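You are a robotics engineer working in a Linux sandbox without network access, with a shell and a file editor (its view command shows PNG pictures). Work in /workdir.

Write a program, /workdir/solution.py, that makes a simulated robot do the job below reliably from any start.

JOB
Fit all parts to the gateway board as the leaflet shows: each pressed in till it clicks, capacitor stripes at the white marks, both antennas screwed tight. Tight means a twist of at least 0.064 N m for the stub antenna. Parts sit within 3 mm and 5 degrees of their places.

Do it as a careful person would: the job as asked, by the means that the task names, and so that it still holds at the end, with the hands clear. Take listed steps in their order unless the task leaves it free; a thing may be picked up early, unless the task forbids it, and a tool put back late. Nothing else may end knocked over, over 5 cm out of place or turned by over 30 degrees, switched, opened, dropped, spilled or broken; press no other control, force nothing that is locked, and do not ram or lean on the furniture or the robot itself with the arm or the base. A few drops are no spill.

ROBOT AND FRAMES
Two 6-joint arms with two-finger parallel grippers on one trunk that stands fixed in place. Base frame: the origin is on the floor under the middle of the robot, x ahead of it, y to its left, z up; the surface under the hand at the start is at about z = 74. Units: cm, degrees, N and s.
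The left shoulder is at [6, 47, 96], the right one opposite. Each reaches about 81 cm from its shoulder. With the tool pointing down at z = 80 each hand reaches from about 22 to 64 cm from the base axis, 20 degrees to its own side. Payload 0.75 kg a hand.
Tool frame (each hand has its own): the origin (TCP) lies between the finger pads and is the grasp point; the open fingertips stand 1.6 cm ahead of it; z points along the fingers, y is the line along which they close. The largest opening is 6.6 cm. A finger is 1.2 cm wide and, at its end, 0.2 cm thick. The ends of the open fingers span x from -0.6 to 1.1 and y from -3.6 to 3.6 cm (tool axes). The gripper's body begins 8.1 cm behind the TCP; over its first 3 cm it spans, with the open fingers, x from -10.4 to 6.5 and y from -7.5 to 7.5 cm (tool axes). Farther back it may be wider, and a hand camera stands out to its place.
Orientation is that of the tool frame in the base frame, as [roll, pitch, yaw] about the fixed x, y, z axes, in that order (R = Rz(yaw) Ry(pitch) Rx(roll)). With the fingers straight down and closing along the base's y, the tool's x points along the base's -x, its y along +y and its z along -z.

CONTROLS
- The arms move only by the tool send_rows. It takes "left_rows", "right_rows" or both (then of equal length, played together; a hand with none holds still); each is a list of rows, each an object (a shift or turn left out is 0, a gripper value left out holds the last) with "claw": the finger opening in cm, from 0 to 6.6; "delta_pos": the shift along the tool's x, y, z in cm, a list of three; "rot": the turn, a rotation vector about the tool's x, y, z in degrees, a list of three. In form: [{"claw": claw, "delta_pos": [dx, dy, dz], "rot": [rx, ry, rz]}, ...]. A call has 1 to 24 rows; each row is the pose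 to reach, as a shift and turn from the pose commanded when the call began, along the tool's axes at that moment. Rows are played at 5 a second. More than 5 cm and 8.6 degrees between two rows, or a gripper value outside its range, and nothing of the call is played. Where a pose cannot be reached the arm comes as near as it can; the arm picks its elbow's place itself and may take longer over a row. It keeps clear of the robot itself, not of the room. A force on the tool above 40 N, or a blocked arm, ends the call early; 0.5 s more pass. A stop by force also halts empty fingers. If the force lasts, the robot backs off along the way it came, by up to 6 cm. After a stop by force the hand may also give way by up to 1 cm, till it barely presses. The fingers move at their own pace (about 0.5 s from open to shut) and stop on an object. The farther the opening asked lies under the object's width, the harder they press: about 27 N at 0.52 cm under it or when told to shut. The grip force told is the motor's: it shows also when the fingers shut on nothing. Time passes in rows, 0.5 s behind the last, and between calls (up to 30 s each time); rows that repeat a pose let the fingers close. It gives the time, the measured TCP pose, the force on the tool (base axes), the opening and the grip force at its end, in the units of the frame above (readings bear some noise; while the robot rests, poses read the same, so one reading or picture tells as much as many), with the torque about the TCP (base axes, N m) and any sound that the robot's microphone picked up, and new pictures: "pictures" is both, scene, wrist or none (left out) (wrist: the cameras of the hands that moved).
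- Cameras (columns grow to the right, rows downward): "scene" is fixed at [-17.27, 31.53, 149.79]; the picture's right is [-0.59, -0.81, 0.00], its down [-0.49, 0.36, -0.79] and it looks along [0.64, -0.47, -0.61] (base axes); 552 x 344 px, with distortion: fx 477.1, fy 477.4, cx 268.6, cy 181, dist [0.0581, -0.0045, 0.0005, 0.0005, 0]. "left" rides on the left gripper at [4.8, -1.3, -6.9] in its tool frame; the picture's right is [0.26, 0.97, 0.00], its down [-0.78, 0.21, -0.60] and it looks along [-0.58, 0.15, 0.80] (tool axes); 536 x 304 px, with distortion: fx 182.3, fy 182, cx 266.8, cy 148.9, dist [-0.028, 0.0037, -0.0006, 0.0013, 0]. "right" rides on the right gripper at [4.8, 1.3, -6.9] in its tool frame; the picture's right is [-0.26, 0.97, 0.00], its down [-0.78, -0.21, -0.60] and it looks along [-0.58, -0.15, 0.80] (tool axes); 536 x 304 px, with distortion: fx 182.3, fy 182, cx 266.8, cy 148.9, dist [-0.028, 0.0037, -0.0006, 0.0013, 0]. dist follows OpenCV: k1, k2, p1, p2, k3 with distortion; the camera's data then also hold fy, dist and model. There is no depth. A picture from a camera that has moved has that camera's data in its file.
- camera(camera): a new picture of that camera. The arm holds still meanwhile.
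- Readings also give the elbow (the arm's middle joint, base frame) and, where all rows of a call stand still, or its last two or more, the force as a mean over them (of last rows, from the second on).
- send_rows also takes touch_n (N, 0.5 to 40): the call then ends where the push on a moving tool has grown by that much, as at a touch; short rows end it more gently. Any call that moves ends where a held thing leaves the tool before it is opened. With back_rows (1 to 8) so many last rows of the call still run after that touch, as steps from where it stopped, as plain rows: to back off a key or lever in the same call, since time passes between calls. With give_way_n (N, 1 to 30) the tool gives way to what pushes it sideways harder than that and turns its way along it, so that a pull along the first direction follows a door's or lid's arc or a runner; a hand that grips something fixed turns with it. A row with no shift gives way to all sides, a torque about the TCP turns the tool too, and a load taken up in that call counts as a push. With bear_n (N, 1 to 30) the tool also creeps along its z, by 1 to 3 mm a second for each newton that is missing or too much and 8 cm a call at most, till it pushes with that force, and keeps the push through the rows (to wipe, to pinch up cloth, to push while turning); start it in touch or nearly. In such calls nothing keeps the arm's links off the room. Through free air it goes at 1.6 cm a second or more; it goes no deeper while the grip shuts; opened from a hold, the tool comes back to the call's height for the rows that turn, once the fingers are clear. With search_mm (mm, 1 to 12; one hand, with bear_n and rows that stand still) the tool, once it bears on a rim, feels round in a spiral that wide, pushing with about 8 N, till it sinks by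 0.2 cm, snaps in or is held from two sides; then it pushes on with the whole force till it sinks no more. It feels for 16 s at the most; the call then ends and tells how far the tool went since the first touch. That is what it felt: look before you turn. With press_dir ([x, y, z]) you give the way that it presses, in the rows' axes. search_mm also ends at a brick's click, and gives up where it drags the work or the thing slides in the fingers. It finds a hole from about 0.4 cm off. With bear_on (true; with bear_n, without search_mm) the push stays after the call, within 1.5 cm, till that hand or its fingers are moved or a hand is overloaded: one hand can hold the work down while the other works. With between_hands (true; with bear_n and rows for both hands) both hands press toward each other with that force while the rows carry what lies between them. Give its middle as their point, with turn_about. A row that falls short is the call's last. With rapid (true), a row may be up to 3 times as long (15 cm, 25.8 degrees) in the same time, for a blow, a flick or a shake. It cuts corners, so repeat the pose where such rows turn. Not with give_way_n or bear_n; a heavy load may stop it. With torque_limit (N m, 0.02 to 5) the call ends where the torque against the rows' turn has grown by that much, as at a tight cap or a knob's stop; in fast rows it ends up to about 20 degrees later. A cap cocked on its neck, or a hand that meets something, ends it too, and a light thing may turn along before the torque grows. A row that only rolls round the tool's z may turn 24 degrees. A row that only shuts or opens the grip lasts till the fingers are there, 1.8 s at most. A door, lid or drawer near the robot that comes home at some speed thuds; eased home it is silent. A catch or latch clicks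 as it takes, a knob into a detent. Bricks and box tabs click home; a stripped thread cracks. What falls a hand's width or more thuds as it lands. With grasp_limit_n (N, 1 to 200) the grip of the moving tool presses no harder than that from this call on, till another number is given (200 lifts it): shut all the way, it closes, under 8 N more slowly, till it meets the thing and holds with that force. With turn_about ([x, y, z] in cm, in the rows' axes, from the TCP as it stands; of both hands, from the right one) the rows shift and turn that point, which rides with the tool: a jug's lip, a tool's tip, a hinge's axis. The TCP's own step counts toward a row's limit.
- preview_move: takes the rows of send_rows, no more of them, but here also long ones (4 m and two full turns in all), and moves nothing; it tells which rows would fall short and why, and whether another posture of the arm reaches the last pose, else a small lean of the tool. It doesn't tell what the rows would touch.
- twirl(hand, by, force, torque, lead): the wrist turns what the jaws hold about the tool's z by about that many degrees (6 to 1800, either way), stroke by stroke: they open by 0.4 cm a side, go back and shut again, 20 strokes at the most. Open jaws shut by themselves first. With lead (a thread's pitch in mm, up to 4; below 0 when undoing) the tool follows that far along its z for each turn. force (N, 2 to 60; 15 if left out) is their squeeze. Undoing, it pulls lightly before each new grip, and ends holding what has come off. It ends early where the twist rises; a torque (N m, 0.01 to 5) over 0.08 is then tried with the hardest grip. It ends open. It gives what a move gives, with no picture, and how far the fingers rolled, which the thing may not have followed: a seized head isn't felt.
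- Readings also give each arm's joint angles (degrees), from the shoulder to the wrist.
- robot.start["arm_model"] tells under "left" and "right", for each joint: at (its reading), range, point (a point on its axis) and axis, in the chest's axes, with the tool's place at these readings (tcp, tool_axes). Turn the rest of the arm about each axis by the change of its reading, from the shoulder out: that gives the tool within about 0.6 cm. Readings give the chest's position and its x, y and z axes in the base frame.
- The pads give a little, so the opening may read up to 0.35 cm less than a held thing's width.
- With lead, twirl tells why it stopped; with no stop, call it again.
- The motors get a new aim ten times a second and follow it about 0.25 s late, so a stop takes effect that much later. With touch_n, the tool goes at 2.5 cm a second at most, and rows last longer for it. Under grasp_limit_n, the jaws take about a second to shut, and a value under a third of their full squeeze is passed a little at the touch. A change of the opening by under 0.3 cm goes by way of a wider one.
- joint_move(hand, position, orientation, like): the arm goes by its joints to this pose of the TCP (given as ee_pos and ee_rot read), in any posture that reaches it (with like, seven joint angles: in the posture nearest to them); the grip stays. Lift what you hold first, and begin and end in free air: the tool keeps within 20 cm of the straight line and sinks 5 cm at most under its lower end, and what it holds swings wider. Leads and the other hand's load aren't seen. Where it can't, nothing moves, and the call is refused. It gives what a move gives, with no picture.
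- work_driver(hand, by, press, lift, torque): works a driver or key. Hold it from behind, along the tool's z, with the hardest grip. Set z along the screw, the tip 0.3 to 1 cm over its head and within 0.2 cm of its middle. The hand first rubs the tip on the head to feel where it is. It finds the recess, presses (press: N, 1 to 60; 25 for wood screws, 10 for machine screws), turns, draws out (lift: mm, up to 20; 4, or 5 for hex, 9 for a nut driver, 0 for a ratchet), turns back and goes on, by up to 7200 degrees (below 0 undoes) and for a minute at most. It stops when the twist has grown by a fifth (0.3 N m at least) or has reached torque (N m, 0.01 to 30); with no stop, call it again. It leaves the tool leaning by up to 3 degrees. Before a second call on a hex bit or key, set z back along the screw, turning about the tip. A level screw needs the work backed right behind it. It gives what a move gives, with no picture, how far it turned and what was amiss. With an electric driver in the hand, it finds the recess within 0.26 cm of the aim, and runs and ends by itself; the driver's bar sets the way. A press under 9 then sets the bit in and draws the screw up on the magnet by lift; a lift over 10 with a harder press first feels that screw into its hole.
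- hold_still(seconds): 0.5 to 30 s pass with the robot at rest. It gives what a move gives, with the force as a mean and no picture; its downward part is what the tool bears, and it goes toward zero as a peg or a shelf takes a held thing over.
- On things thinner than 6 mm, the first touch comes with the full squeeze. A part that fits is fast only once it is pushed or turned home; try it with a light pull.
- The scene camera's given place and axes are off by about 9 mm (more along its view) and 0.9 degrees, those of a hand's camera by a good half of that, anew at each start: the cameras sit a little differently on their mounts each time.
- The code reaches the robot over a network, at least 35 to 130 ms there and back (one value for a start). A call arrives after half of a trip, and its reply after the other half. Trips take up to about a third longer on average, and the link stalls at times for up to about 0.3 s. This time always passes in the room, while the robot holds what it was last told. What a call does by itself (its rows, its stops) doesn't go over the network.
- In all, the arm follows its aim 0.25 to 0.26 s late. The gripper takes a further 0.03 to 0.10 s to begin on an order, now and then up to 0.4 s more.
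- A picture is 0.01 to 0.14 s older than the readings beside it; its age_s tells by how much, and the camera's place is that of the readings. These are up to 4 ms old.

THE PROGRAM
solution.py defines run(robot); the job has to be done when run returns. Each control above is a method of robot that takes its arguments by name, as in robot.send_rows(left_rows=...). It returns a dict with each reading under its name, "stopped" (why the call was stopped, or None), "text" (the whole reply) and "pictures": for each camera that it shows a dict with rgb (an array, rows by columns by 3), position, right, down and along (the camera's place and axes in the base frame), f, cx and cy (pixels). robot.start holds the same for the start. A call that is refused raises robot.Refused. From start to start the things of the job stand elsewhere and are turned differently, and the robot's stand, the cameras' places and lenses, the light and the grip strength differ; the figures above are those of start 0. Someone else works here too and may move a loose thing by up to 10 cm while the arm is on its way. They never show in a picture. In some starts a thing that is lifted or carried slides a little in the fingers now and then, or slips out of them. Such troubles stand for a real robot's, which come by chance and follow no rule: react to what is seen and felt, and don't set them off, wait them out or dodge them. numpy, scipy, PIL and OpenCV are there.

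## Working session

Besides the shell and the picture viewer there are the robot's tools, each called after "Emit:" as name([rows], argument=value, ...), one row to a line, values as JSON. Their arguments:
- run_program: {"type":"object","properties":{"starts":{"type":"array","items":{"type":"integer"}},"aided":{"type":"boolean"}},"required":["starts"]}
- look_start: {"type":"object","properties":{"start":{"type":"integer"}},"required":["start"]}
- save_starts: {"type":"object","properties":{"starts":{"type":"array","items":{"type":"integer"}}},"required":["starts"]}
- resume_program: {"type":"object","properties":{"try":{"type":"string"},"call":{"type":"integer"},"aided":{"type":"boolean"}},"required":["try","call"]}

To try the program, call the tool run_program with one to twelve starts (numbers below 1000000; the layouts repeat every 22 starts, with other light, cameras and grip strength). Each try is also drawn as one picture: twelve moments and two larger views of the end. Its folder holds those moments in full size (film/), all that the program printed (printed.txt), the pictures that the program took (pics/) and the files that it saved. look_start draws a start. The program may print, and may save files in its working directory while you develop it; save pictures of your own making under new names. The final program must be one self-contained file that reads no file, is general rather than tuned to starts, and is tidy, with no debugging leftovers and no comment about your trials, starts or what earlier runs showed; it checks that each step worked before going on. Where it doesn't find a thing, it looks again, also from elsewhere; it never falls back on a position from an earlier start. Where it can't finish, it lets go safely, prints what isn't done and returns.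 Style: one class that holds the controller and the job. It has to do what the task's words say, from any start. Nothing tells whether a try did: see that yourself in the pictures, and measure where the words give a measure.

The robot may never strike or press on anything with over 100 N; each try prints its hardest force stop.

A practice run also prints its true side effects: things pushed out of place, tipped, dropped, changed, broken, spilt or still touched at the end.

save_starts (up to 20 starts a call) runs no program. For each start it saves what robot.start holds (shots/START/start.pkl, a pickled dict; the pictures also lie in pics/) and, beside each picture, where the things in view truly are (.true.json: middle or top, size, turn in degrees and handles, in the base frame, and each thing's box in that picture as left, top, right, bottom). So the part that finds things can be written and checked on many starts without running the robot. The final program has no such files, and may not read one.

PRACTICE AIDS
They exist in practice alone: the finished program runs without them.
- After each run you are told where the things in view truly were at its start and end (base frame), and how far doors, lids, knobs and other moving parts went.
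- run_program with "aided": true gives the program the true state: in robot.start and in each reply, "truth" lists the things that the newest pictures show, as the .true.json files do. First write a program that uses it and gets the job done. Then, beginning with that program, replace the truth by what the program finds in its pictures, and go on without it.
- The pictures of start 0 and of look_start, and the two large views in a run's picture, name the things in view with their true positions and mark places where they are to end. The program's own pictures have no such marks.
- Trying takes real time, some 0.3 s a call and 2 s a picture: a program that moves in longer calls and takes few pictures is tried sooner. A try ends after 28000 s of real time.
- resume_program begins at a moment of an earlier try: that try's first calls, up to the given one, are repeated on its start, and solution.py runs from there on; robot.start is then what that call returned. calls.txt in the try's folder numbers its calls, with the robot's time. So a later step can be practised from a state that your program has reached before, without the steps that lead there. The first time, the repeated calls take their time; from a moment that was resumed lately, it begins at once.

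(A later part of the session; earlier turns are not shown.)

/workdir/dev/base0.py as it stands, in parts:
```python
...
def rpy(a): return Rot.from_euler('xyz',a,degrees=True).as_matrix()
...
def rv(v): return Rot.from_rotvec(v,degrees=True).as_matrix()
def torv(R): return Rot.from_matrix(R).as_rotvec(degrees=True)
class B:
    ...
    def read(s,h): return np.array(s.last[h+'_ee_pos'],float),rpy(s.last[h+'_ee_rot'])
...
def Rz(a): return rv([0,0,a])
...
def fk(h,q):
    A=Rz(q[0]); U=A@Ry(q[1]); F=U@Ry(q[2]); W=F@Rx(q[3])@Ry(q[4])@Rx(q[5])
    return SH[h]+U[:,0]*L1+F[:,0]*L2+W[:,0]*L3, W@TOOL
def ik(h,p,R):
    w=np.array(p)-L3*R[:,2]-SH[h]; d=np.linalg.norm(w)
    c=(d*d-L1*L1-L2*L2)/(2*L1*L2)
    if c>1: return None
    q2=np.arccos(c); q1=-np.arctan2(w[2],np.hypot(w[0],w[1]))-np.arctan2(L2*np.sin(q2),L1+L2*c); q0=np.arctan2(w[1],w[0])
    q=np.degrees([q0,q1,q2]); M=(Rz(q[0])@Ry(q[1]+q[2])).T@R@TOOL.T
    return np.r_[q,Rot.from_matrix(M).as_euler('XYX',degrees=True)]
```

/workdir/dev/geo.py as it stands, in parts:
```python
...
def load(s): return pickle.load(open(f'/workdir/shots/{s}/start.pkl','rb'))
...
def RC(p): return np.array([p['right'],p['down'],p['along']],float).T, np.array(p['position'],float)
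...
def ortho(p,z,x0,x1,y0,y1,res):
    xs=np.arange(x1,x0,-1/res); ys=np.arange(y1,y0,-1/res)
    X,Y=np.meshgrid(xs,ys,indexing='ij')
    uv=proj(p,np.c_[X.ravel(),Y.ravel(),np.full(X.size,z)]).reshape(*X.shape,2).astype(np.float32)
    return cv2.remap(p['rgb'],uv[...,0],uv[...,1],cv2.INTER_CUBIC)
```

View /workdir/v/a.png

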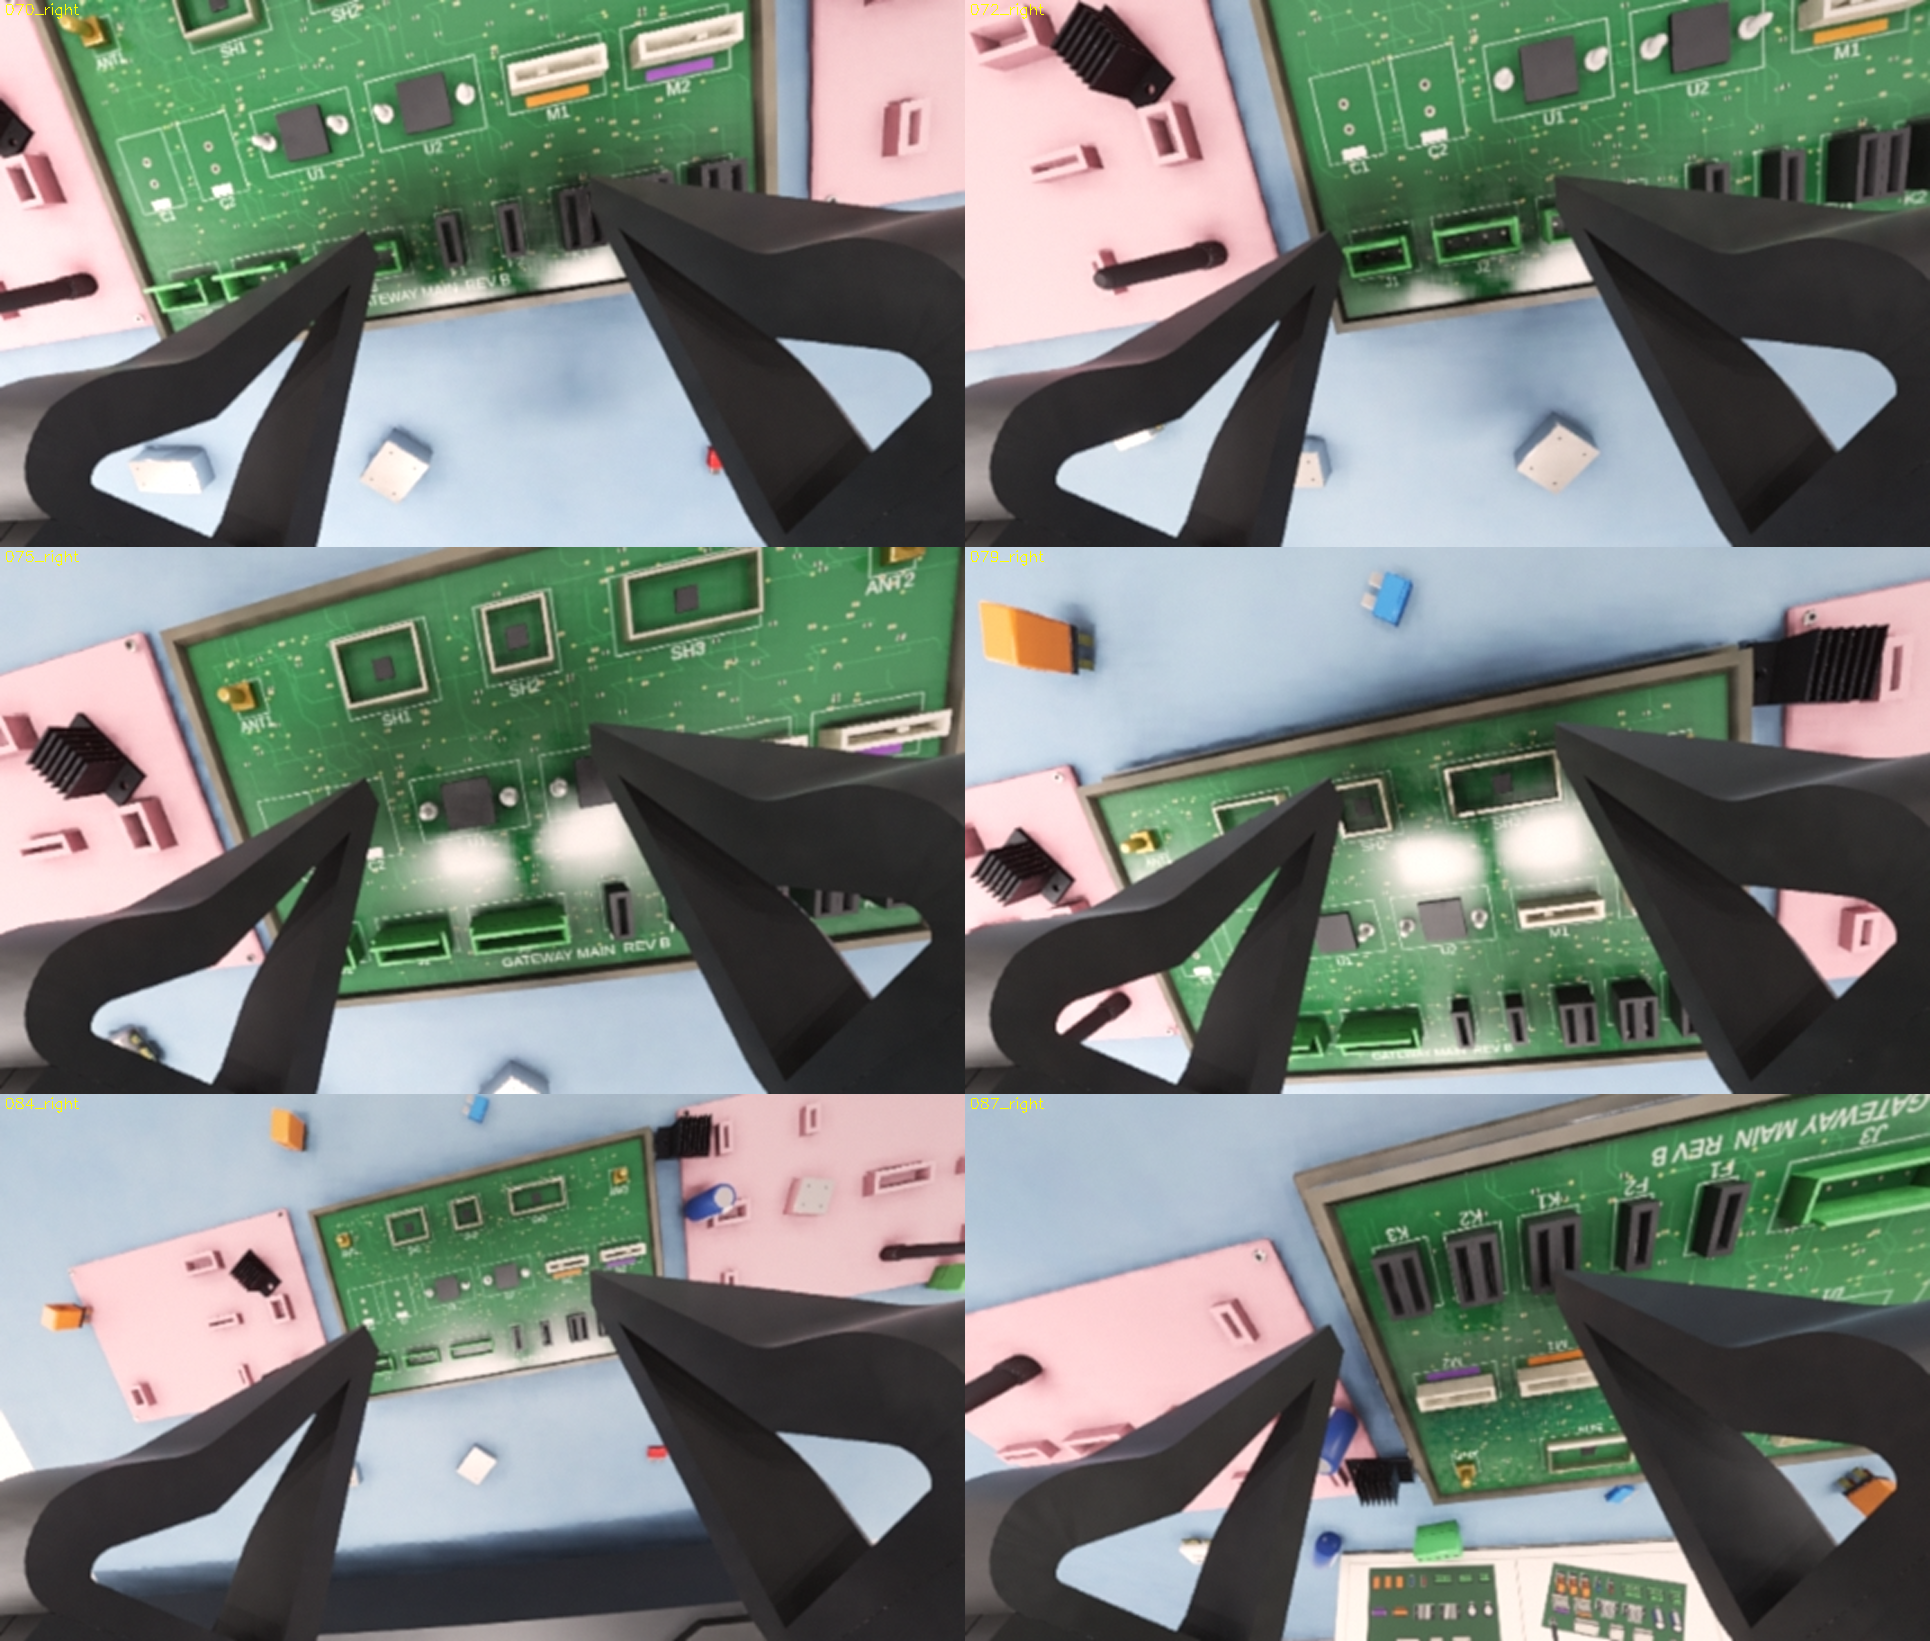

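```bash
cd /workdir/dev; cat > ba1.py <<'E'
from geo import *
from scipy.optimize import least_squares
np.set_printoptions(precision=2,suppress=True,linewidth=160)
D=[]
for run in ('003_start1','003_start6','003_start8'):
    L=pickle.load(open(f'../runs/{run}/log.pkl','rb'))
    st=np.stack([l['pic']['rgb'].max(2) for l in L]); fm=np.percentile(st,75,axis=0)<95
    fm=cv2.dilate(fm.astype(np.uint8),np.ones((7,7),np.uint8))>0
    for l in L: l['run']=run; l['mask']=~fm; D.append(l)
pickle.dump(D,open('D.pkl','wb'))
ims=[]
for i in (1,2,5,6,12,13,15,16,19,20,27,28,30,31,33,34,36,37):
    l=D[76+i]; ims.append(ortho(l['pic'],76,36,61,-47,-13,14))
cv2.imwrite('../v/a.png',np.vstack([np.hstack(ims[i:i+4]) for i in range(0,16,4)])[...,::-1])
E
python3 ba1.py
```

```text
(no output)
```

View /workdir/v/a.png

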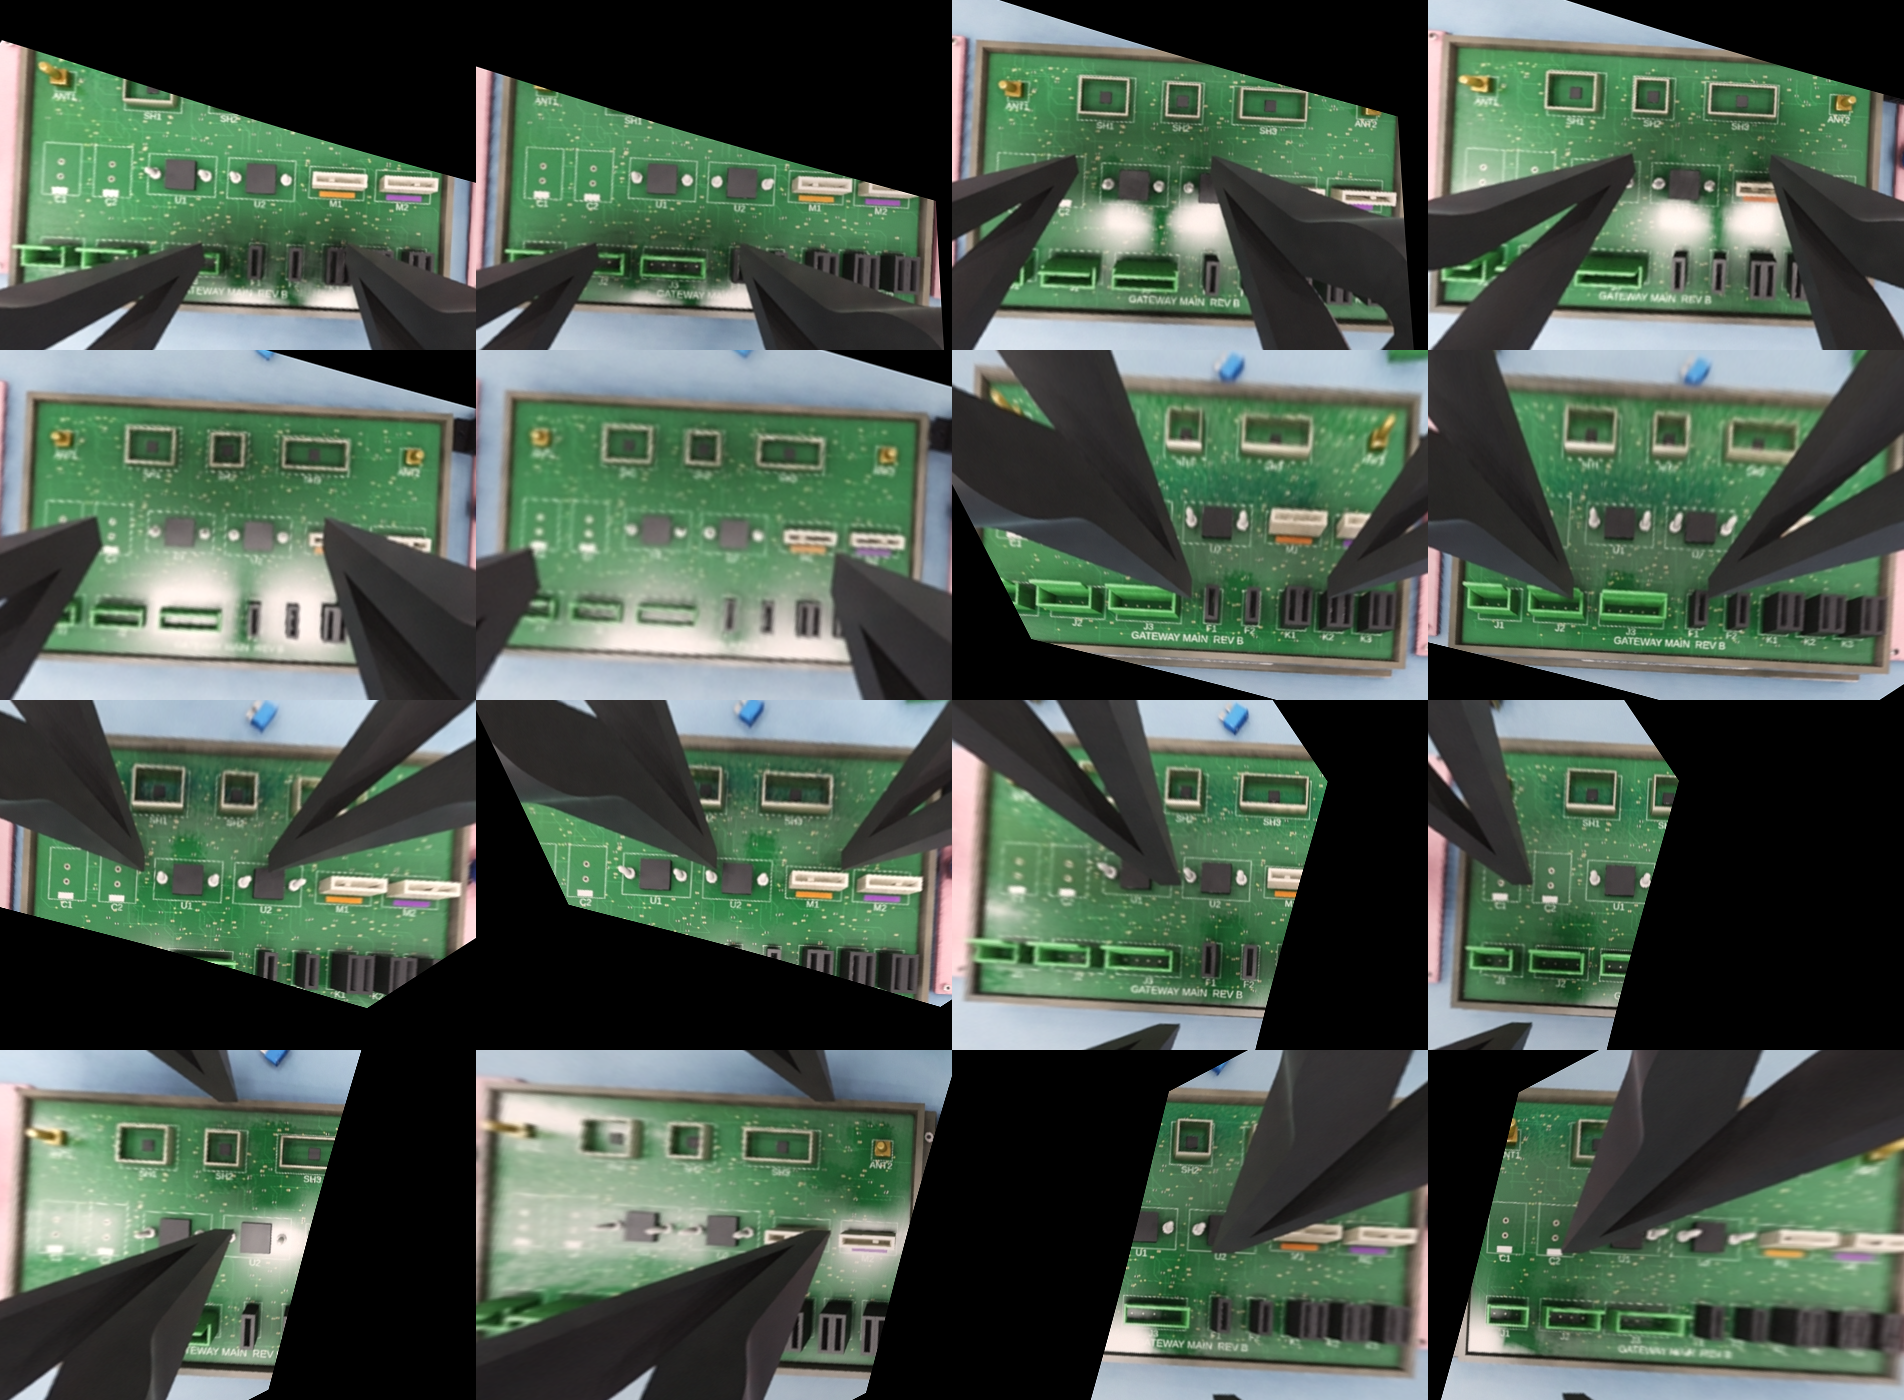

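```bash
cd /workdir/dev; cat > ba2.py <<'E'
from geo import *
from scipy.optimize import least_squares
from scipy.sparse import lil_matrix
np.set_printoptions(precision=2,suppress=True,linewidth=160)
D=pickle.load(open('D.pkl','rb'))
RES=20; X1,Y1=11,16.5
xs=np.arange(X1,-X1,-1/RES); ys=np.arange(Y1,-Y1,-1/RES); GX,GY=np.meshgrid(xs,ys,indexing='ij')
G=np.c_[GX.ravel(),GY.ravel(),np.zeros(GX.size)]
def pj(p,R,C,P):
    q=(P-C)@R; n=q[:,:2]/np.maximum(q[:,2:],0.5); k1,k2,p1,p2,_=p['dist']; x,y=n.T; r=np.minimum(x*x+y*y,6)
    g=1+k1*r+k2*r*r
    return np.c_[p['f']*(x*g+2*p1*x*y+p2*(r+2*x*x))+p['cx'],p['fy']*(y*g+p1*(r+2*y*y)+2*p2*x*y)+p['cy']]
def orth(l):
    uv=pj(l['pic'],l['R'],l['C'],G).reshape(*GX.shape,2).astype(np.float32)
    im=cv2.remap(l['pic']['rgb'].astype(np.float32),uv[...,0],uv[...,1],cv2.INTER_CUBIC)
    m=l['mask'].copy(); m[:2]=m[-2:]=0; m[:,:2]=m[:,-2:]=0
    m=cv2.remap(m.astype(np.uint8),uv[...,0],uv[...,1],cv2.INTER_NEAREST)>0
    a=np.gradient(uv[...,0]);b=np.gradient(uv[...,1]); J=np.abs(a[0]*b[1]-a[1]*b[0])
    return im,m,J
def bp(im,s):
    r=im[...,0]; return cv2.GaussianBlur(r,(0,0),s)-cv2.GaussianBlur(r,(0,0),s*4)
def px(x,y): return (Y1-y)*RES,(X1-x)*RES
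def match(A,m,T,pts,h,rad,thr):
    out=[]
    for k,(x,y) in enumerate(pts):
        u,v=map(lambda t:int(round(t)),px(x,y))
        if min(u,v)<h+rad or u+h+rad>=A.shape[1] or v+h+rad>=A.shape[0]: continue
        if not m[v-h:v+h+1,u-h:u+h+1].all(): continue
        c=cv2.matchTemplate(A[v-h-rad:v+h+rad+1,u-h-rad:u+h+rad+1],T[v-h:v+h+1,u-h:u+h+1],cv2.TM_CCOEFF_NORMED)
        _,mx,_,(i,j)=cv2.minMaxLoc(c)
        if mx<thr or i in(0,2*rad) or j in(0,2*rad): continue
        di=0.5*(c[j,i-1]-c[j,i+1])/(c[j,i-1]-2*mx+c[j,i+1]); dj=0.5*(c[j-1,i]-c[j+1,i])/(c[j-1,i]-2*mx+c[j+1,i])
        out.append((k,x-(j+dj-rad)/RES,y-(i+di-rad)/RES))
    return np.array(out).reshape(-1,3)
def pnp(l,P,uv,sc):
    R0,C0=l['R'],l['C']
    f=lambda x:np.r_[(pj(l['pic'],Rot.from_rotvec(x[:3]).as_matrix()@R0,C0+x[3:],P)-uv).ravel(),x[:3]*5,x[3:]*.3]
    x=least_squares(f,np.zeros(6),loss='soft_l1',f_scale=sc).x; x=least_squares(f,x,loss='cauchy',f_scale=sc).x
    l['R']=Rot.from_rotvec(x[:3]).as_matrix()@R0; l['C']=C0+x[3:]
    return np.median(np.linalg.norm(f(x)[:-6].reshape(-1,2),axis=1))
if __name__=='__main__':
  for l in D:
    R,C=RC(l['pic']); l['R']=Rot.from_matrix(R).as_matrix(); l['C']=C-[48.2,{'1':-30.6,'6':-29.2,'8':-29.8}[l['run'][-1]],76.0]
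  ref=D[76+13]; T=bp(orth(ref)[0],2.5)
  big=[(x,y) for x in np.arange(-8,8.1,1.5) for y in np.arange(-13.5,13.6,1.5)]
  def fuse(s):
    S=0;W=0;SC=0
    for l in D:
        im,m,J=orth(l); w=m*J**2*np.exp(-np.maximum(cv2.GaussianBlur(im[...,2],(0,0),12)-95,0)/12)*l.get('ok',1); S=S+w*bp(im,s); W=W+w; SC=SC+w[...,None]*im
    return (S/(W+1e-9)).astype(np.float32),SC/(W+1e-9)[...,None]
  for it,(s,h,rad) in enumerate([(2.5,26,26),(2.5,22,14),(2,18,8)]):
    if it: T,col=fuse(s)
    for l in D:
      for rep in range(2):
        im,m,J=orth(l); o=match(bp(im,s),m,T,big,h,rad,0.45)
        l['ok']=len(o)>8
        if len(o)>8: e=pnp(l,np.c_[np.array(big)[o[:,0].astype(int)],np.zeros(len(o))],pj(l['pic'],l['R'],l['C'],np.c_[o[:,1:],np.zeros(len(o))]),2); l['ok']=e<2.5; l['e']=e
    print(it,sum(l['ok'] for l in D),np.median([l.get('e',9) for l in D]))
  T,col=fuse(1.2); cv2.imwrite('../v/a.png',cv2.resize(col.clip(0,255).astype(np.uint8),None,fx=2,fy=2)[...,::-1])
  pickle.dump(D,open('D2.pkl','wb'))
E
time python3 ba2.py
```

```text
0 95 1.4025270003695138
1 105 0.9943641465194784
2 109 0.8485464267196843
real	2m35.288s
user	4m7.638s
sys	0m9.097s
```

View /workdir/v/a.png

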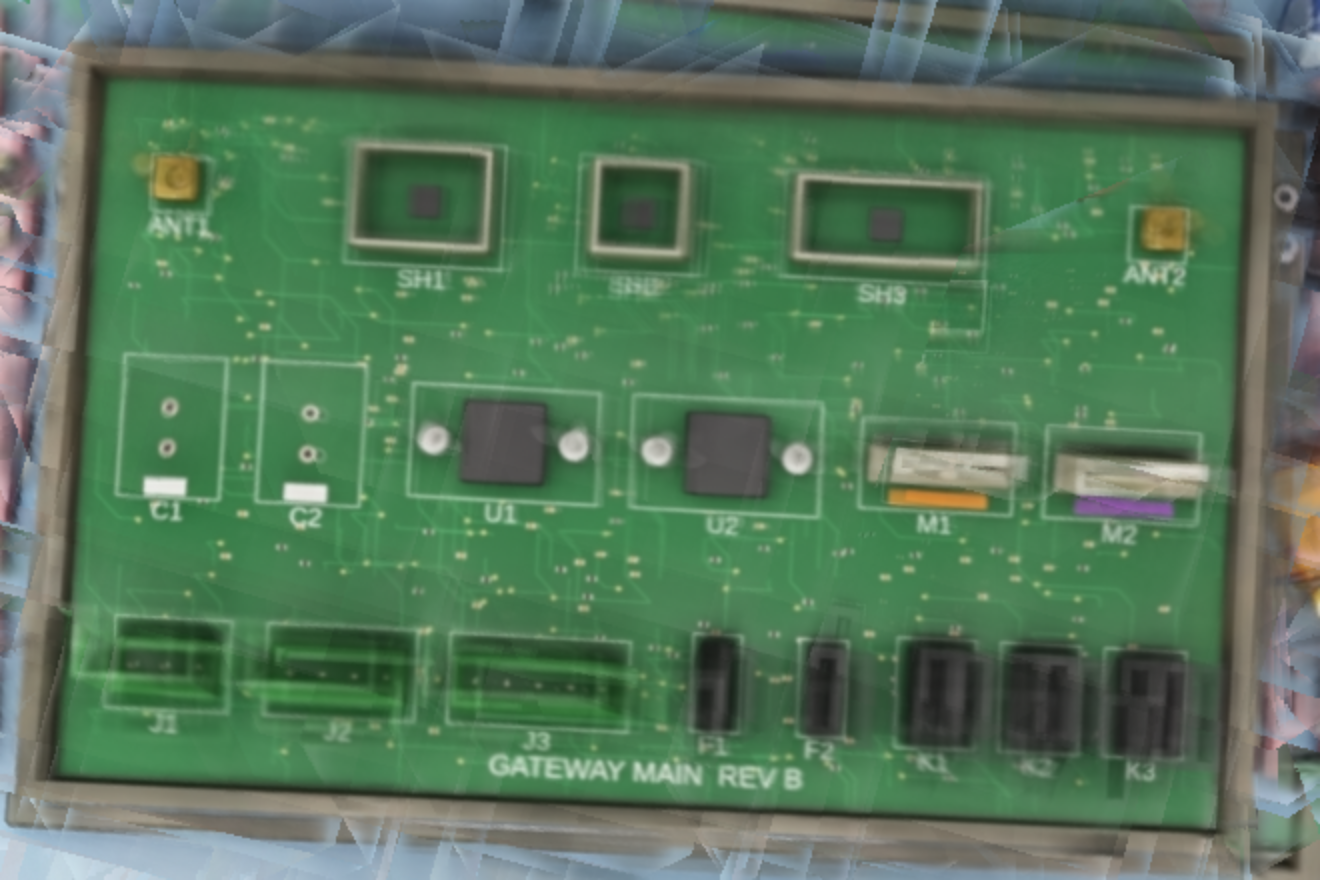

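```bash
cd /workdir/dev; cat > ba3.py <<'E'
import os; os.environ['OPENBLAS_NUM_THREADS']='1'
from ba2 import *
import ba2
D=pickle.load(open('D2.pkl','rb'))
F=300.;KU=np.array([[F,0,500],[0,F,280],[0,0,1]])
def prep(l):
    K,dd=KD(l['pic']); mx,my=cv2.initUndistortRectifyMap(K,dd,None,KU,(1000,560),cv2.CV_32FC1)
    m=l['mask'].copy(); m[:2]=m[-2:]=0; m[:,:2]=m[:,-2:]=0
    l['u']=cv2.remap(l['pic']['rgb'],mx,my,cv2.INTER_LANCZOS4); l['um']=cv2.remap(m.astype(np.uint8),mx,my,cv2.INTER_NEAREST)
def orth(l,res=RES,z=0,win=None):
    x1,x0,y1,y0=win or (X1,-X1,Y1,-Y1)
    A=np.array([[0,-1/res,x1],[-1/res,0,y1],[0,0,z]])-np.outer(l['C'],[0,0,1]); H=KU@l['R'].T@A
    sz=(int(round((y1-y0)*res)),int(round((x1-x0)*res)))
    im=cv2.warpPerspective(l['u'],H,sz,flags=cv2.INTER_CUBIC|cv2.WARP_INVERSE_MAP).astype(np.float32)
    m=cv2.warpPerspective(l['um'],H,sz,flags=cv2.INTER_NEAREST|cv2.WARP_INVERSE_MAP)>0
    w=H[2,0]*np.arange(sz[0])[None]+H[2,1]*np.arange(sz[1])[:,None]+H[2,2]
    return im,m&(w>1),(abs(np.linalg.det(H))/np.maximum(w,1)**3*res**2/400).astype(np.float32)
def fuse(s,res=RES,z=0,pw=2):
    S=0;W=0;SC=0
    for l in D:
        if not l['ok']: continue
        im,m,J=orth(l,res,z); w=m*J**pw*np.exp(-np.maximum(cv2.blur(im[...,2],(41,41))-95,0)/12); S=S+w*bp(im,s); W=W+w; SC=SC+w[...,None]*im
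    return (S/(W+1e-12)).astype(np.float32),SC/(W+1e-12)[...,None]
def xform(a,t,s=1):
    Q=Rot.from_euler('z',a,degrees=True).as_matrix()
    for l in D: l['R']=Q@l['R']; l['C']=s*(Q@(l['C']-t))
if __name__=='__main__':
  for l in D: prep(l)
  xform(2.85,np.array([-0.22,0.25,0]))
  SOCK=[(6.1,y,1.5,w) for y,w in((5.9,2.0),(0.45,1.4),(-5.7,2.6))]+[(6.1,12.2,.7,.7),(6.1,-12.6,.7,.7),(0,3.6,1.2,2.3),(0,-2,1.2,2.3),(0,-7.3,.7,1.9),(0,-11.9,.7,1.9),(-5.9,6.5,1.2,6.5),(-5.9,-7.5,1.4,6)]
  cand=[(x,y) for x in np.arange(-8.2,8.3,.6) for y in np.arange(-13.8,13.9,.6) if all(abs(x-a)>c+.6 or abs(y-b)>d+.6 for a,b,c,d in SOCK)]
  for it in range(4):
    T,col=fuse(1.3)
    e=cv2.cornerMinEigenVal(T,17); pts=[p for p in cand if e[int(px(*p)[1]),int(px(*p)[0])]>0.25*np.median([e[int(px(*p)[1]),int(px(*p)[0])] for p in cand[::7]])]
    obs=[]
    for i,l in enumerate(D):
        for rad in ((12,5) if it<2 else (4,)):
            im,m,J=orth(l); o=match(bp(im,1.3),m,T,pts,10,rad,0.7)
            l['ok']=len(o)>15
            if not l['ok']: break
            uv=pj(l['pic'],l['R'],l['C'],np.c_[o[:,1:],np.zeros(len(o))]); k=o[:,0].astype(int)
            l['e']=pnp(l,np.c_[np.array(pts)[k],np.zeros(len(o))],uv,.5); l['ok']=l['e']<0.8
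        if l['ok']: obs.append((i,k,uv))
    n=len(obs); P0=np.array(pts)
    def res(x):
        P=np.c_[P0+x[6*n:].reshape(-1,2),np.zeros(len(P0))]
        return np.concatenate([(pj(D[i]['pic'],Rot.from_rotvec(x[6*j:6*j+3]).as_matrix()@D[i]['R'],D[i]['C']+x[6*j+3:6*j+6],P[k])-uv).ravel() for j,(i,k,uv) in enumerate(obs)]+[x[6*n:]*.1])
    N=sum(len(k) for _,k,_ in obs)*2; S=lil_matrix((N+P0.size,6*n+P0.size),dtype=int); r=0
    for j,(i,k,uv) in enumerate(obs):
        S[r:r+2*len(k),6*j:6*j+6]=1
        for a in(0,1):
            for b in(0,1): S[r+2*np.arange(len(k))+a,6*n+2*k+b]=1
        r+=2*len(k)
    S[N+np.arange(P0.size),6*n+np.arange(P0.size)]=1
    s=least_squares(res,np.zeros(S.shape[1]),jac_sparsity=S,loss='soft_l1',f_scale=.3,x_scale='jac',max_nfev=25)
    for j,(i,k,uv) in enumerate(obs): D[i]['R']=Rot.from_rotvec(s.x[6*j:6*j+3]).as_matrix()@D[i]['R']; D[i]['C']=D[i]['C']+s.x[6*j+3:6*j+6]
    print(it,len(pts),n,N//2,np.median(np.abs(s.fun[:N])),np.abs(s.x[6*n:]).mean(),flush=True)
  pickle.dump(D,open('D3.pkl','wb'))
  T,col=fuse(1.2,res=50,pw=3); cv2.imwrite('../v/a.png',col.clip(0,255).astype(np.uint8)[...,::-1])
E
time python3 ba3.py
```

```text
0 447 108 19449 0.07572823949593754 0.045049333635164265
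1 442 109 19917 0.06878754023944111 0.005200530515164069
2 437 109 19830 0.06813090348398987 0.00465812921235059
3 437 109 19980 0.0680958158258278 0.004547430076695451
real	2m40.836s
user	2m53.439s
sys	0m6.661s
```

View /workdir/v/a.png

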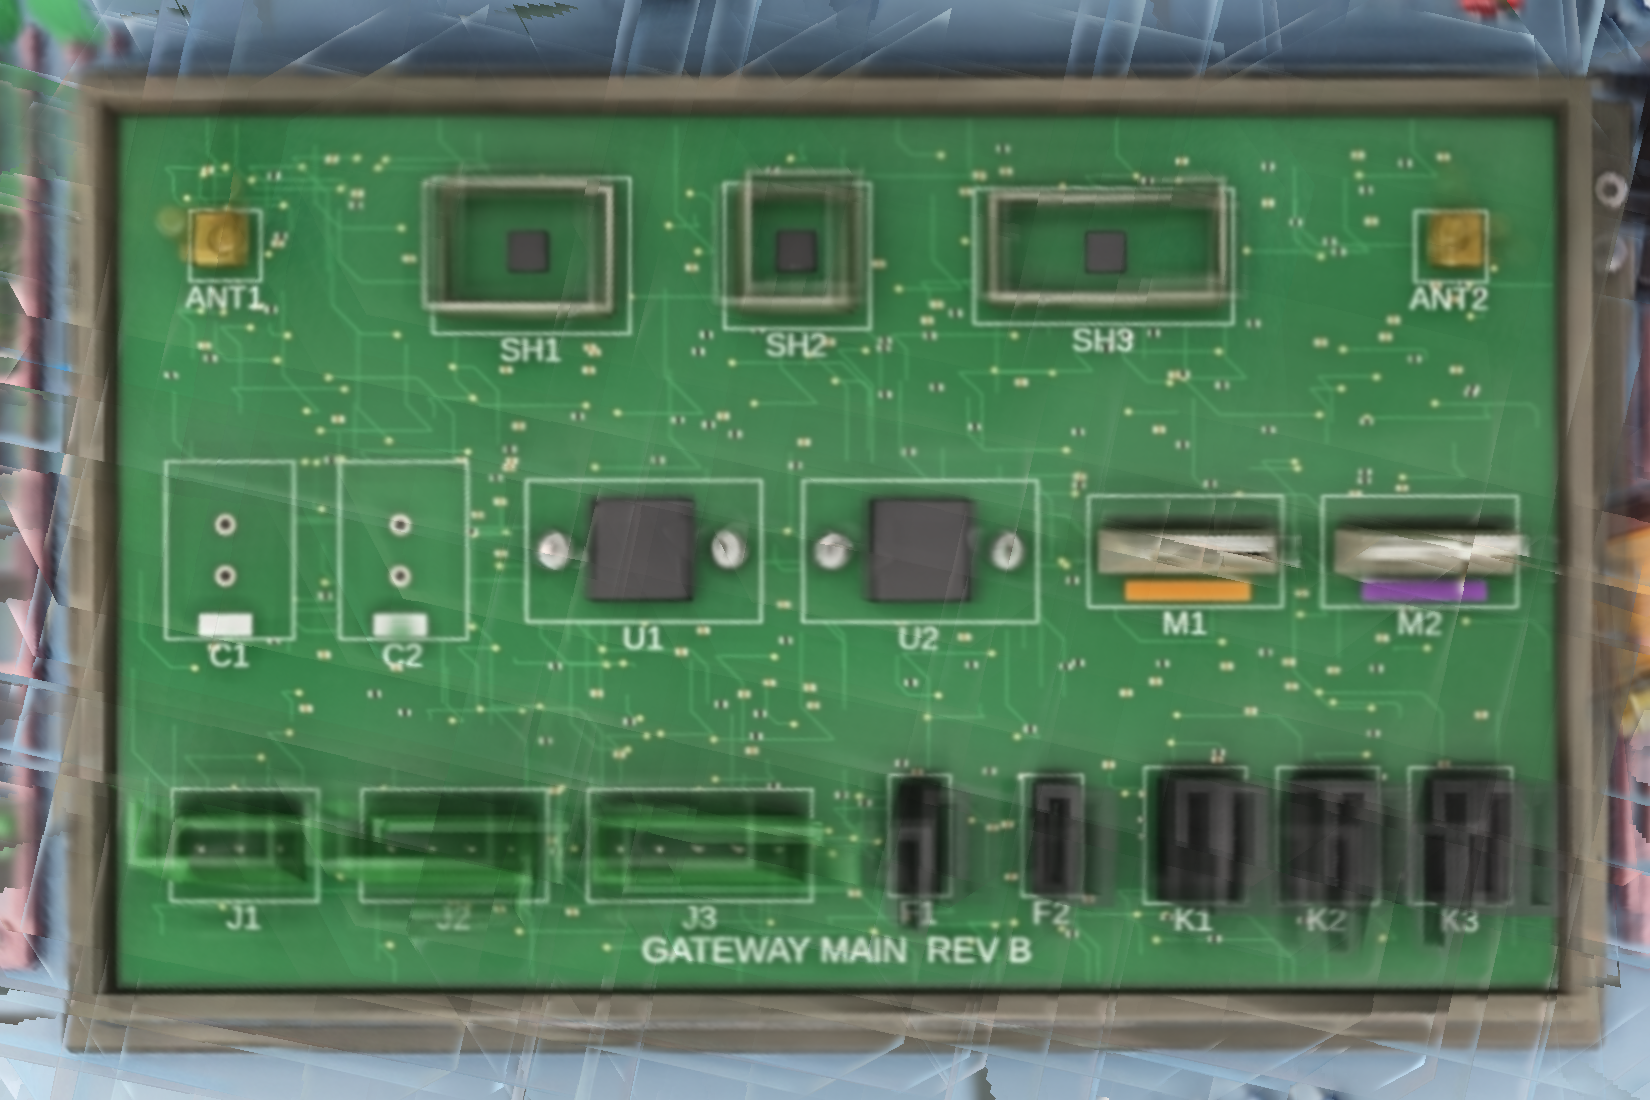

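```bash
cd /workdir/dev; cat > cal1.py <<'E'
import os; os.environ['OPENBLAS_NUM_THREADS']='1'
exec(open('base0.py').read())
from geo import RC
from scipy.optimize import least_squares
D=[l for l in pickle.load(open('D3.pkl','rb')) if l['ok']]
data=[]
for l in D:
    R,C=RC(l['pic']); R=Rot.from_matrix(R).as_matrix(); p,Rt=np.array(l['read']['right_ee_pos']),rpy(l['read']['right_ee_rot'])
    data.append(dict(run=l['run'],Rr=R,Cr=C,p=p,Rt=Rt,R=l['R'],C=l['C'],F=l['read']['right_wrist_force'],T=l['read']['right_ft_torque']))
pickle.dump(data,open('cal.pkl','wb'))
for run in sorted({d['run'] for d in data}):
    dd=[d for d in data if d['run']==run]
    m=np.array([d['Rt'].T@(d['Cr']-d['p']) for d in dd]); print(run,m.mean(0),m.std(0)); M=Rot.from_matrix([d['Rt'].T@d['Rr'] for d in dd]); print(M.mean().as_matrix().round(4).tolist(),(M.mean().inv()*M).as_rotvec(degrees=True).std(0))
E
python3 cal1.py; cat > cal2.py <<'E'
import os; os.environ['OPENBLAS_NUM_THREADS']='1'
exec(open('base0.py').read())
from scipy.optimize import least_squares
data=pickle.load(open('cal.pkl','rb'))
runs=sorted({d['run'] for d in data})
MC=np.mean([d['Rt'].T@(d['Cr']-d['p']) for d in data],0); MR=Rot.from_matrix([d['Rt'].T@d['Rr'] for d in data]).mean().as_matrix()
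for d in data:
    Rt=d['Rr']@MR.T; d['q']=ik('right',d['Cr']-Rt@MC,Rt); d['k']=runs.index(d['run'])
def model(d,x,g):
    q=d['q']; r=np.radians(q); 
    c1,c2=np.cos(r[1]),np.cos(r[1]+r[2])
    dq=x[4:10]+np.array([0,g[1]*c1+g[2]*c2,g[3]*c2,0,0,0])+g[4:10]*0
    p,R=fk('right',q+dq); C=p+R@(MC+x[10:13]); Rc=R@rv(x[13:16])@MR
    B=Rz(x[3]); return np.r_[(C-x[:3]-B@d['C']*g[0])*10,torv(Rc@(B@d['R']).T)*3]
def res(X):
    g=X[48:]; return np.concatenate([model(d,X[16*d['k']:16*d['k']+16],g) for d in data]+[np.r_[X[16*k+4:16*k+10]*.2,X[16*k+10:16*k+16]*1] for k in range(3)]+[g[1:]*.2])
X=np.r_[np.tile(np.r_[48,-30,76,np.zeros(13)],3),1,np.zeros(9)]
s=least_squares(res,X); X=s.x
np.set_printoptions(precision=3)
print(X[:48].reshape(3,16),X[48:]); r=s.fun[:6*len(data)].reshape(-1,6)/[1,1,1,3,3,3]; print(r.std(0))
np.set_printoptions(precision=1,floatmode='fixed',sign=' ')
for d,e in zip(data,r):
    if d['k']==2: print(d['q'],e,np.array(d['F']))
E
time python3 cal2.py
```

```text
003_start1 [ 4.87  1.28 -6.91] [0.09 0.06 0.03]
[[-0.2563, -0.7758, -0.5766], [0.9666, -0.2057, -0.153], [0.0001, -0.5965, 0.8026]] [0.06 0.05 0.04]
003_start6 [ 4.79  1.26 -6.98] [0.12 0.08 0.04]
[[-0.2565, -0.7757, -0.5766], [0.9665, -0.206, -0.1529], [-0.0001, -0.5966, 0.8026]] [0.05 0.04 0.04]
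003_start8 [ 4.78  1.27 -7.  ] [0.07 0.06 0.02]
[[-0.2557, -0.7758, -0.5768], [0.9667, -0.2052, -0.1526], [0.0, -0.5966, 0.8025]] [0.06 0.05 0.04]
[[ 48.098 -30.069  77.154  -0.538  -0.015  -1.431   0.988  -1.024  -0.351  -1.048  -1.285  -0.099   0.156  -0.059  -0.032  -0.062]
 [ 48.188 -30.025  77.012  -0.39   -0.     -1.266   0.352  -0.901   0.601  -0.789  -0.163  -0.263   0.084   0.024   0.216  -0.013]
 [ 47.943 -29.77   77.063  -0.061   0.002  -1.229   0.164   0.193   0.583  -2.845  -0.093   0.115  -0.062   0.541   0.174  -0.126]] [ 0.971  0.131  1.061 -0.542  0.     0.     0.     0.     0.     0.   ]
[1.597 1.577 0.685 0.716 0.64  0.079]
[  16.1  -68.6  120.4  -24.0   16.4 -142.7] [-0.8 -0.7 -0.1 -0.1 -0.2  0.0] [ 2.9  0.8  1.0]
[  26.2  -66.1  117.0  -32.2   20.5 -125.4] [-0.1 -0.6  0.3 -0.1 -0.2 -0.1] [-5.3 -4.3  2.0]
[  35.2  -62.0  110.3  -33.8   25.9 -116.4] [-0.0 -0.3  0.4 -0.1 -0.1 -0.1] [-5.9 -4.6  2.7]
[  42.2  -56.8  101.5  -32.9   31.7 -112.0] [ 0.1 -0.4  0.3 -0.1 -0.1 -0.2] [-4.7 -6.2  2.4]
[  37.4  -49.9   89.4  -27.1   34.4 -122.4] [ 0.5 -0.1 -0.1 -0.1 -0.0 -0.1] [-7.6 -5.5  1.4]
[  30.2  -53.4   96.8  -26.2   29.1 -128.7] [-0.4 -0.4  0.3 -0.1 -0.0 -0.1] [ 8.3  4.8 -5.4]
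[  22.2  -57.2  103.1  -23.3   24.2 -138.2] [-0.2 -0.4  0.5  0.0 -0.1 -0.1] [ 7.9  4.7 -5.3]
[  13.0  -59.6  107.8  -16.6   19.9 -152.5] [-0.2 -0.3  0.6  0.0 -0.0 -0.0] [ 7.4  2.5 -5.0]
[  11.4  -52.8   94.8  -11.3   25.0 -159.5] [ 0.9  0.2  0.5  0.1  0.0 -0.0] [-7.9 -1.0  2.0]
[  19.0  -50.6   90.7  -16.7   28.4 -148.0] [ 0.1  0.3  0.4 -0.1 -0.1 -0.1] [-7.3 -3.7  2.4]
[  26.4  -47.1   84.3  -20.0   33.0 -139.0] [ 0.2 -0.1  0.3 -0.1 -0.0 -0.1] [-8.7 -4.9  1.7]
[  32.8  -42.5   75.8  -21.2   38.7 -133.1] [ 0.0  0.2 -0.1 -0.1 -0.1 -0.1] [-8.9 -6.4  3.0]
[  27.3  -67.0   96.9  -17.4   40.4 -141.5] [-0.5  0.2  0.0 -0.1  0.2 -0.0] [ 7.1  5.1 -1.8]
[  28.1  -75.9   93.1  -14.6   53.6 -144.9] [-0.2  0.6  0.2 -0.0  0.2 -0.0] [ 0.2 -0.2 -3.8]
[  9.4 -58.6 102.1  -0.0  47.4   9.5] [-0.4 -0.5  0.0  0.1 -0.1  0.0] [ 6.2  1.2 -1.7]
[ 19.3 -57.0  99.0  -0.1  48.8  19.0] [-0.0  0.0  0.0  0.0 -0.1 -0.1] [-6.9 -2.6  1.1]
[ 28.2 -52.9  92.1  -0.2  51.7  28.0] [-0.3 -0.2  0.1 -0.1 -0.1 -0.0] [-8.2 -4.6  1.5]
[ 35.9 -47.2  81.9   0.0  56.5  35.6] [ 0.3  0.4 -0.5 -0.2 -0.1 -0.1] [-7.9 -7.1  1.2]
[ 32.3 -38.7  66.6   0.1  63.4  32.4] [ 0.5  0.3 -0.4 -0.1 -0.0  0.0] [-9.4 -5.7  2.6]
[ 25.0 -42.8  75.8   0.1  59.0  25.3] [-0.1 -0.3  0.2 -0.1  0.0  0.1] [10.9  5.4 -4.7]
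[ 16.8 -46.7  82.8   0.1  55.7  17.1] [-0.0 -0.4  0.4  0.1 -0.0  0.1] [10.7  3.2 -4.2]
[  8.1 -49.4  87.4   0.2  53.8   8.4] [-0.0 -0.5  0.5  0.1 -0.1  0.1] [ 9.9  2.6 -3.7]
[  7.3 -41.2  71.0   0.2  61.4   7.2] [ 1.0  0.3  0.0  0.1 -0.0  0.1] [-9.7  0.9  1.8]
[ 14.8 -38.7  66.4   0.1  63.6  14.2] [ 0.2  0.0  0.1  0.0  0.1  0.0] [-11.0  -3.4   2.1]
[ 22.3 -34.2  58.2   0.0  67.4  21.7] [-0.0  0.7 -0.4 -0.0 -0.1  0.1] [-11.7  -4.9   1.2]
[ 28.7 -27.2  44.9   0.0  73.6  28.2] [ 0.0  0.3 -0.7 -0.1 -0.0  0.0] [-13.2  -7.1   1.7]
[ 12.5 -58.5 101.5   0.0  48.5 -77.4] [-0.6 -0.2 -0.3  0.1 -0.3 -0.0] [ 9.1  2.5 -4.6]
[ 24.8 -55.5  95.7  -0.0  50.7 -65.5] [-0.1  0.0 -0.2  0.1 -0.2 -0.1] [-7.5 -4.1  1.4]
[ 35.2 -48.6  83.6  -0.0  56.0 -55.1] [-0.2 -0.1 -0.5 -0.0 -0.2 -0.0] [-8.0 -5.3  0.9]
[ 29.2 -33.8  56.0   0.0  68.9 -60.6] [ 1.0  0.6 -0.4 -0.1  0.1  0.1] [-11.0  -5.9   1.7]
[ 19.8 -39.1  68.0   0.0  63.1 -69.7] [ 0.0  0.1 -0.2  0.0  0.1  0.1] [12.6  4.7 -3.1]
[  9.7 -43.1  75.3   0.1  59.8 -79.8] [ 0.6  0.3 -0.1  0.1  0.1  0.1] [10.6  2.4 -4.0]
[ 12.4 -58.4 101.5   0.1  48.4 102.4] [-0.7 -0.4  0.1  0.2 -0.2  0.0] [ 7.4  2.7 -2.4]
[ 24.5 -55.5  95.4   0.1  51.2 114.0] [-0.3 -0.1  0.4  0.1 -0.0 -0.0] [-7.4 -3.7  2.0]
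[ 35.1 -48.6  83.3   0.1  56.5 124.6] [-0.4  0.6 -0.3 -0.1 -0.0 -0.0] [-7.0 -6.0  1.3]
[ 29.1 -33.0  54.9   0.2  69.4 119.1] [ 0.4  0.3 -0.6 -0.0  0.2  0.0] [-13.0  -5.8   1.4]
[ 19.9 -38.7  67.6   0.1  63.2 110.3] [-0.6  0.1 -0.4 -0.0  0.2  0.0] [11.1  3.8 -3.4]
[  9.8 -42.9  75.0   0.1  60.0 100.2] [ 0.3  0.5 -0.2 -0.0  0.3  0.0] [12.2  2.1 -3.4]
real	0m25.043s
user	0m23.767s
sys	0m0.150s
```

```bash
cd /workdir/dev; cat > map1.py <<'E'
from ba3 import *
import ba3
D=ba3.D=pickle.load(open('D3.pkl','rb'))
# drop pictures whose pose disagrees with the arm model
import subprocess
ns={}; exec(open('cal2.py').read().split('s=least_squares')[0],ns)
s=least_squares(ns['res'],ns['X'],loss='soft_l1',f_scale=.5); r=s.fun[:6*len(ns['data'])].reshape(-1,6); bad=np.abs(r).max(1)>2.5
print(s.x[:48].reshape(3,16),s.x[48:].round(4),bad.sum(),r[~bad].std(0))
for l,b in zip([l for l in D if l['ok']],bad): l['ok']=not b
T,col=fuse(1.2,res=50,pw=2)
def line(axis,c,a,b,w=8):
    im=col[...,0] if axis==0 else col[...,0].T
    p=np.median(im[c-w:c+w+1,a:b],axis=1); p=p-np.minimum(p[0],p[-1]); p=np.maximum(p-p.max()*.5,0); return c-w+(p*np.arange(len(p))).sum()/p.sum()
print('top/bottom of U1,U2,C1,M2',[ (line(0,a,c,d),line(0,b,c,d)) for a,b,c,d in((480,622,540,750),(480,622,820,1020),(461,638,175,285),(495,606,1330,1510))])
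print('left/right',[ (line(1,a,c,d),line(1,b,c,d)) for a,b,c,d in((165,294,470,630),(340,468,470,630),(527,762,490,610),(803,1038,490,610),(1088,1283,500,600),(1322,1518,500,600),(189,262,262,280),(1414,1487,262,280),(172,319,790,800),(1409,1512,768,776))])
pickle.dump(D,open('D4.pkl','wb'))
E
time python3 map1.py
```

```text
[[ 48.13 -29.72  76.91   0.14   0.45  -0.14  -0.14  -1.1    0.13  -1.34  -1.28  -0.13   0.34  -0.15  -0.28  -0.05]
 [ 48.23 -29.97  76.75  -0.33   0.03  -0.06  -0.16  -0.92   0.29  -0.77  -0.15  -0.25   0.06  -0.     0.25  -0.01]
 [ 48.01 -29.78  76.81  -0.09  -0.05  -0.04  -0.33   0.17   0.27  -2.87  -0.08   0.13  -0.09   0.52   0.21  -0.09]] [ 0.97 -0.01  0.13  0.01  0.    0.    0.    0.    0.    0.  ] 1 [0.31 0.27 0.23 0.25 0.34 0.15]
top/bottom of U1,U2,C1,M2 [(np.float64(479.92186441563416), np.float64(621.5727480460323)), (np.float64(480.0284791846738), np.float64(621.7312034946464)), (np.float64(461.2203744855576), np.float64(635.1671072542545)), (np.float64(495.6429474527907), np.float64(603.9595695016906))]
left/right [(np.float64(165.2294415091409), np.float64(293.40718591039666)), (np.float64(339.1629096693141), np.float64(467.18255492328177)), (np.float64(526.0466632687243), np.float64(760.7732630408841)), (np.float64(802.5457666784155), np.float64(1037.131428370589)), (np.float64(1087.8271736204174), np.float64(1281.4104134453044)), (np.float64(1322.0597456778985), np.float64(1516.7618447248692)), (np.float64(189.4155056986052), np.float64(260.44115067039803)), (np.float64(1414.6097504822424), np.float64(1486.7629900775803)), (np.float64(171.41871960357986), np.float64(317.6344606035058)), (np.float64(1408.8668440845436), np.float64(1511.3711040955043))]
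real	1m12.470s
user	1m14.213s
sys	0m3.472s
```

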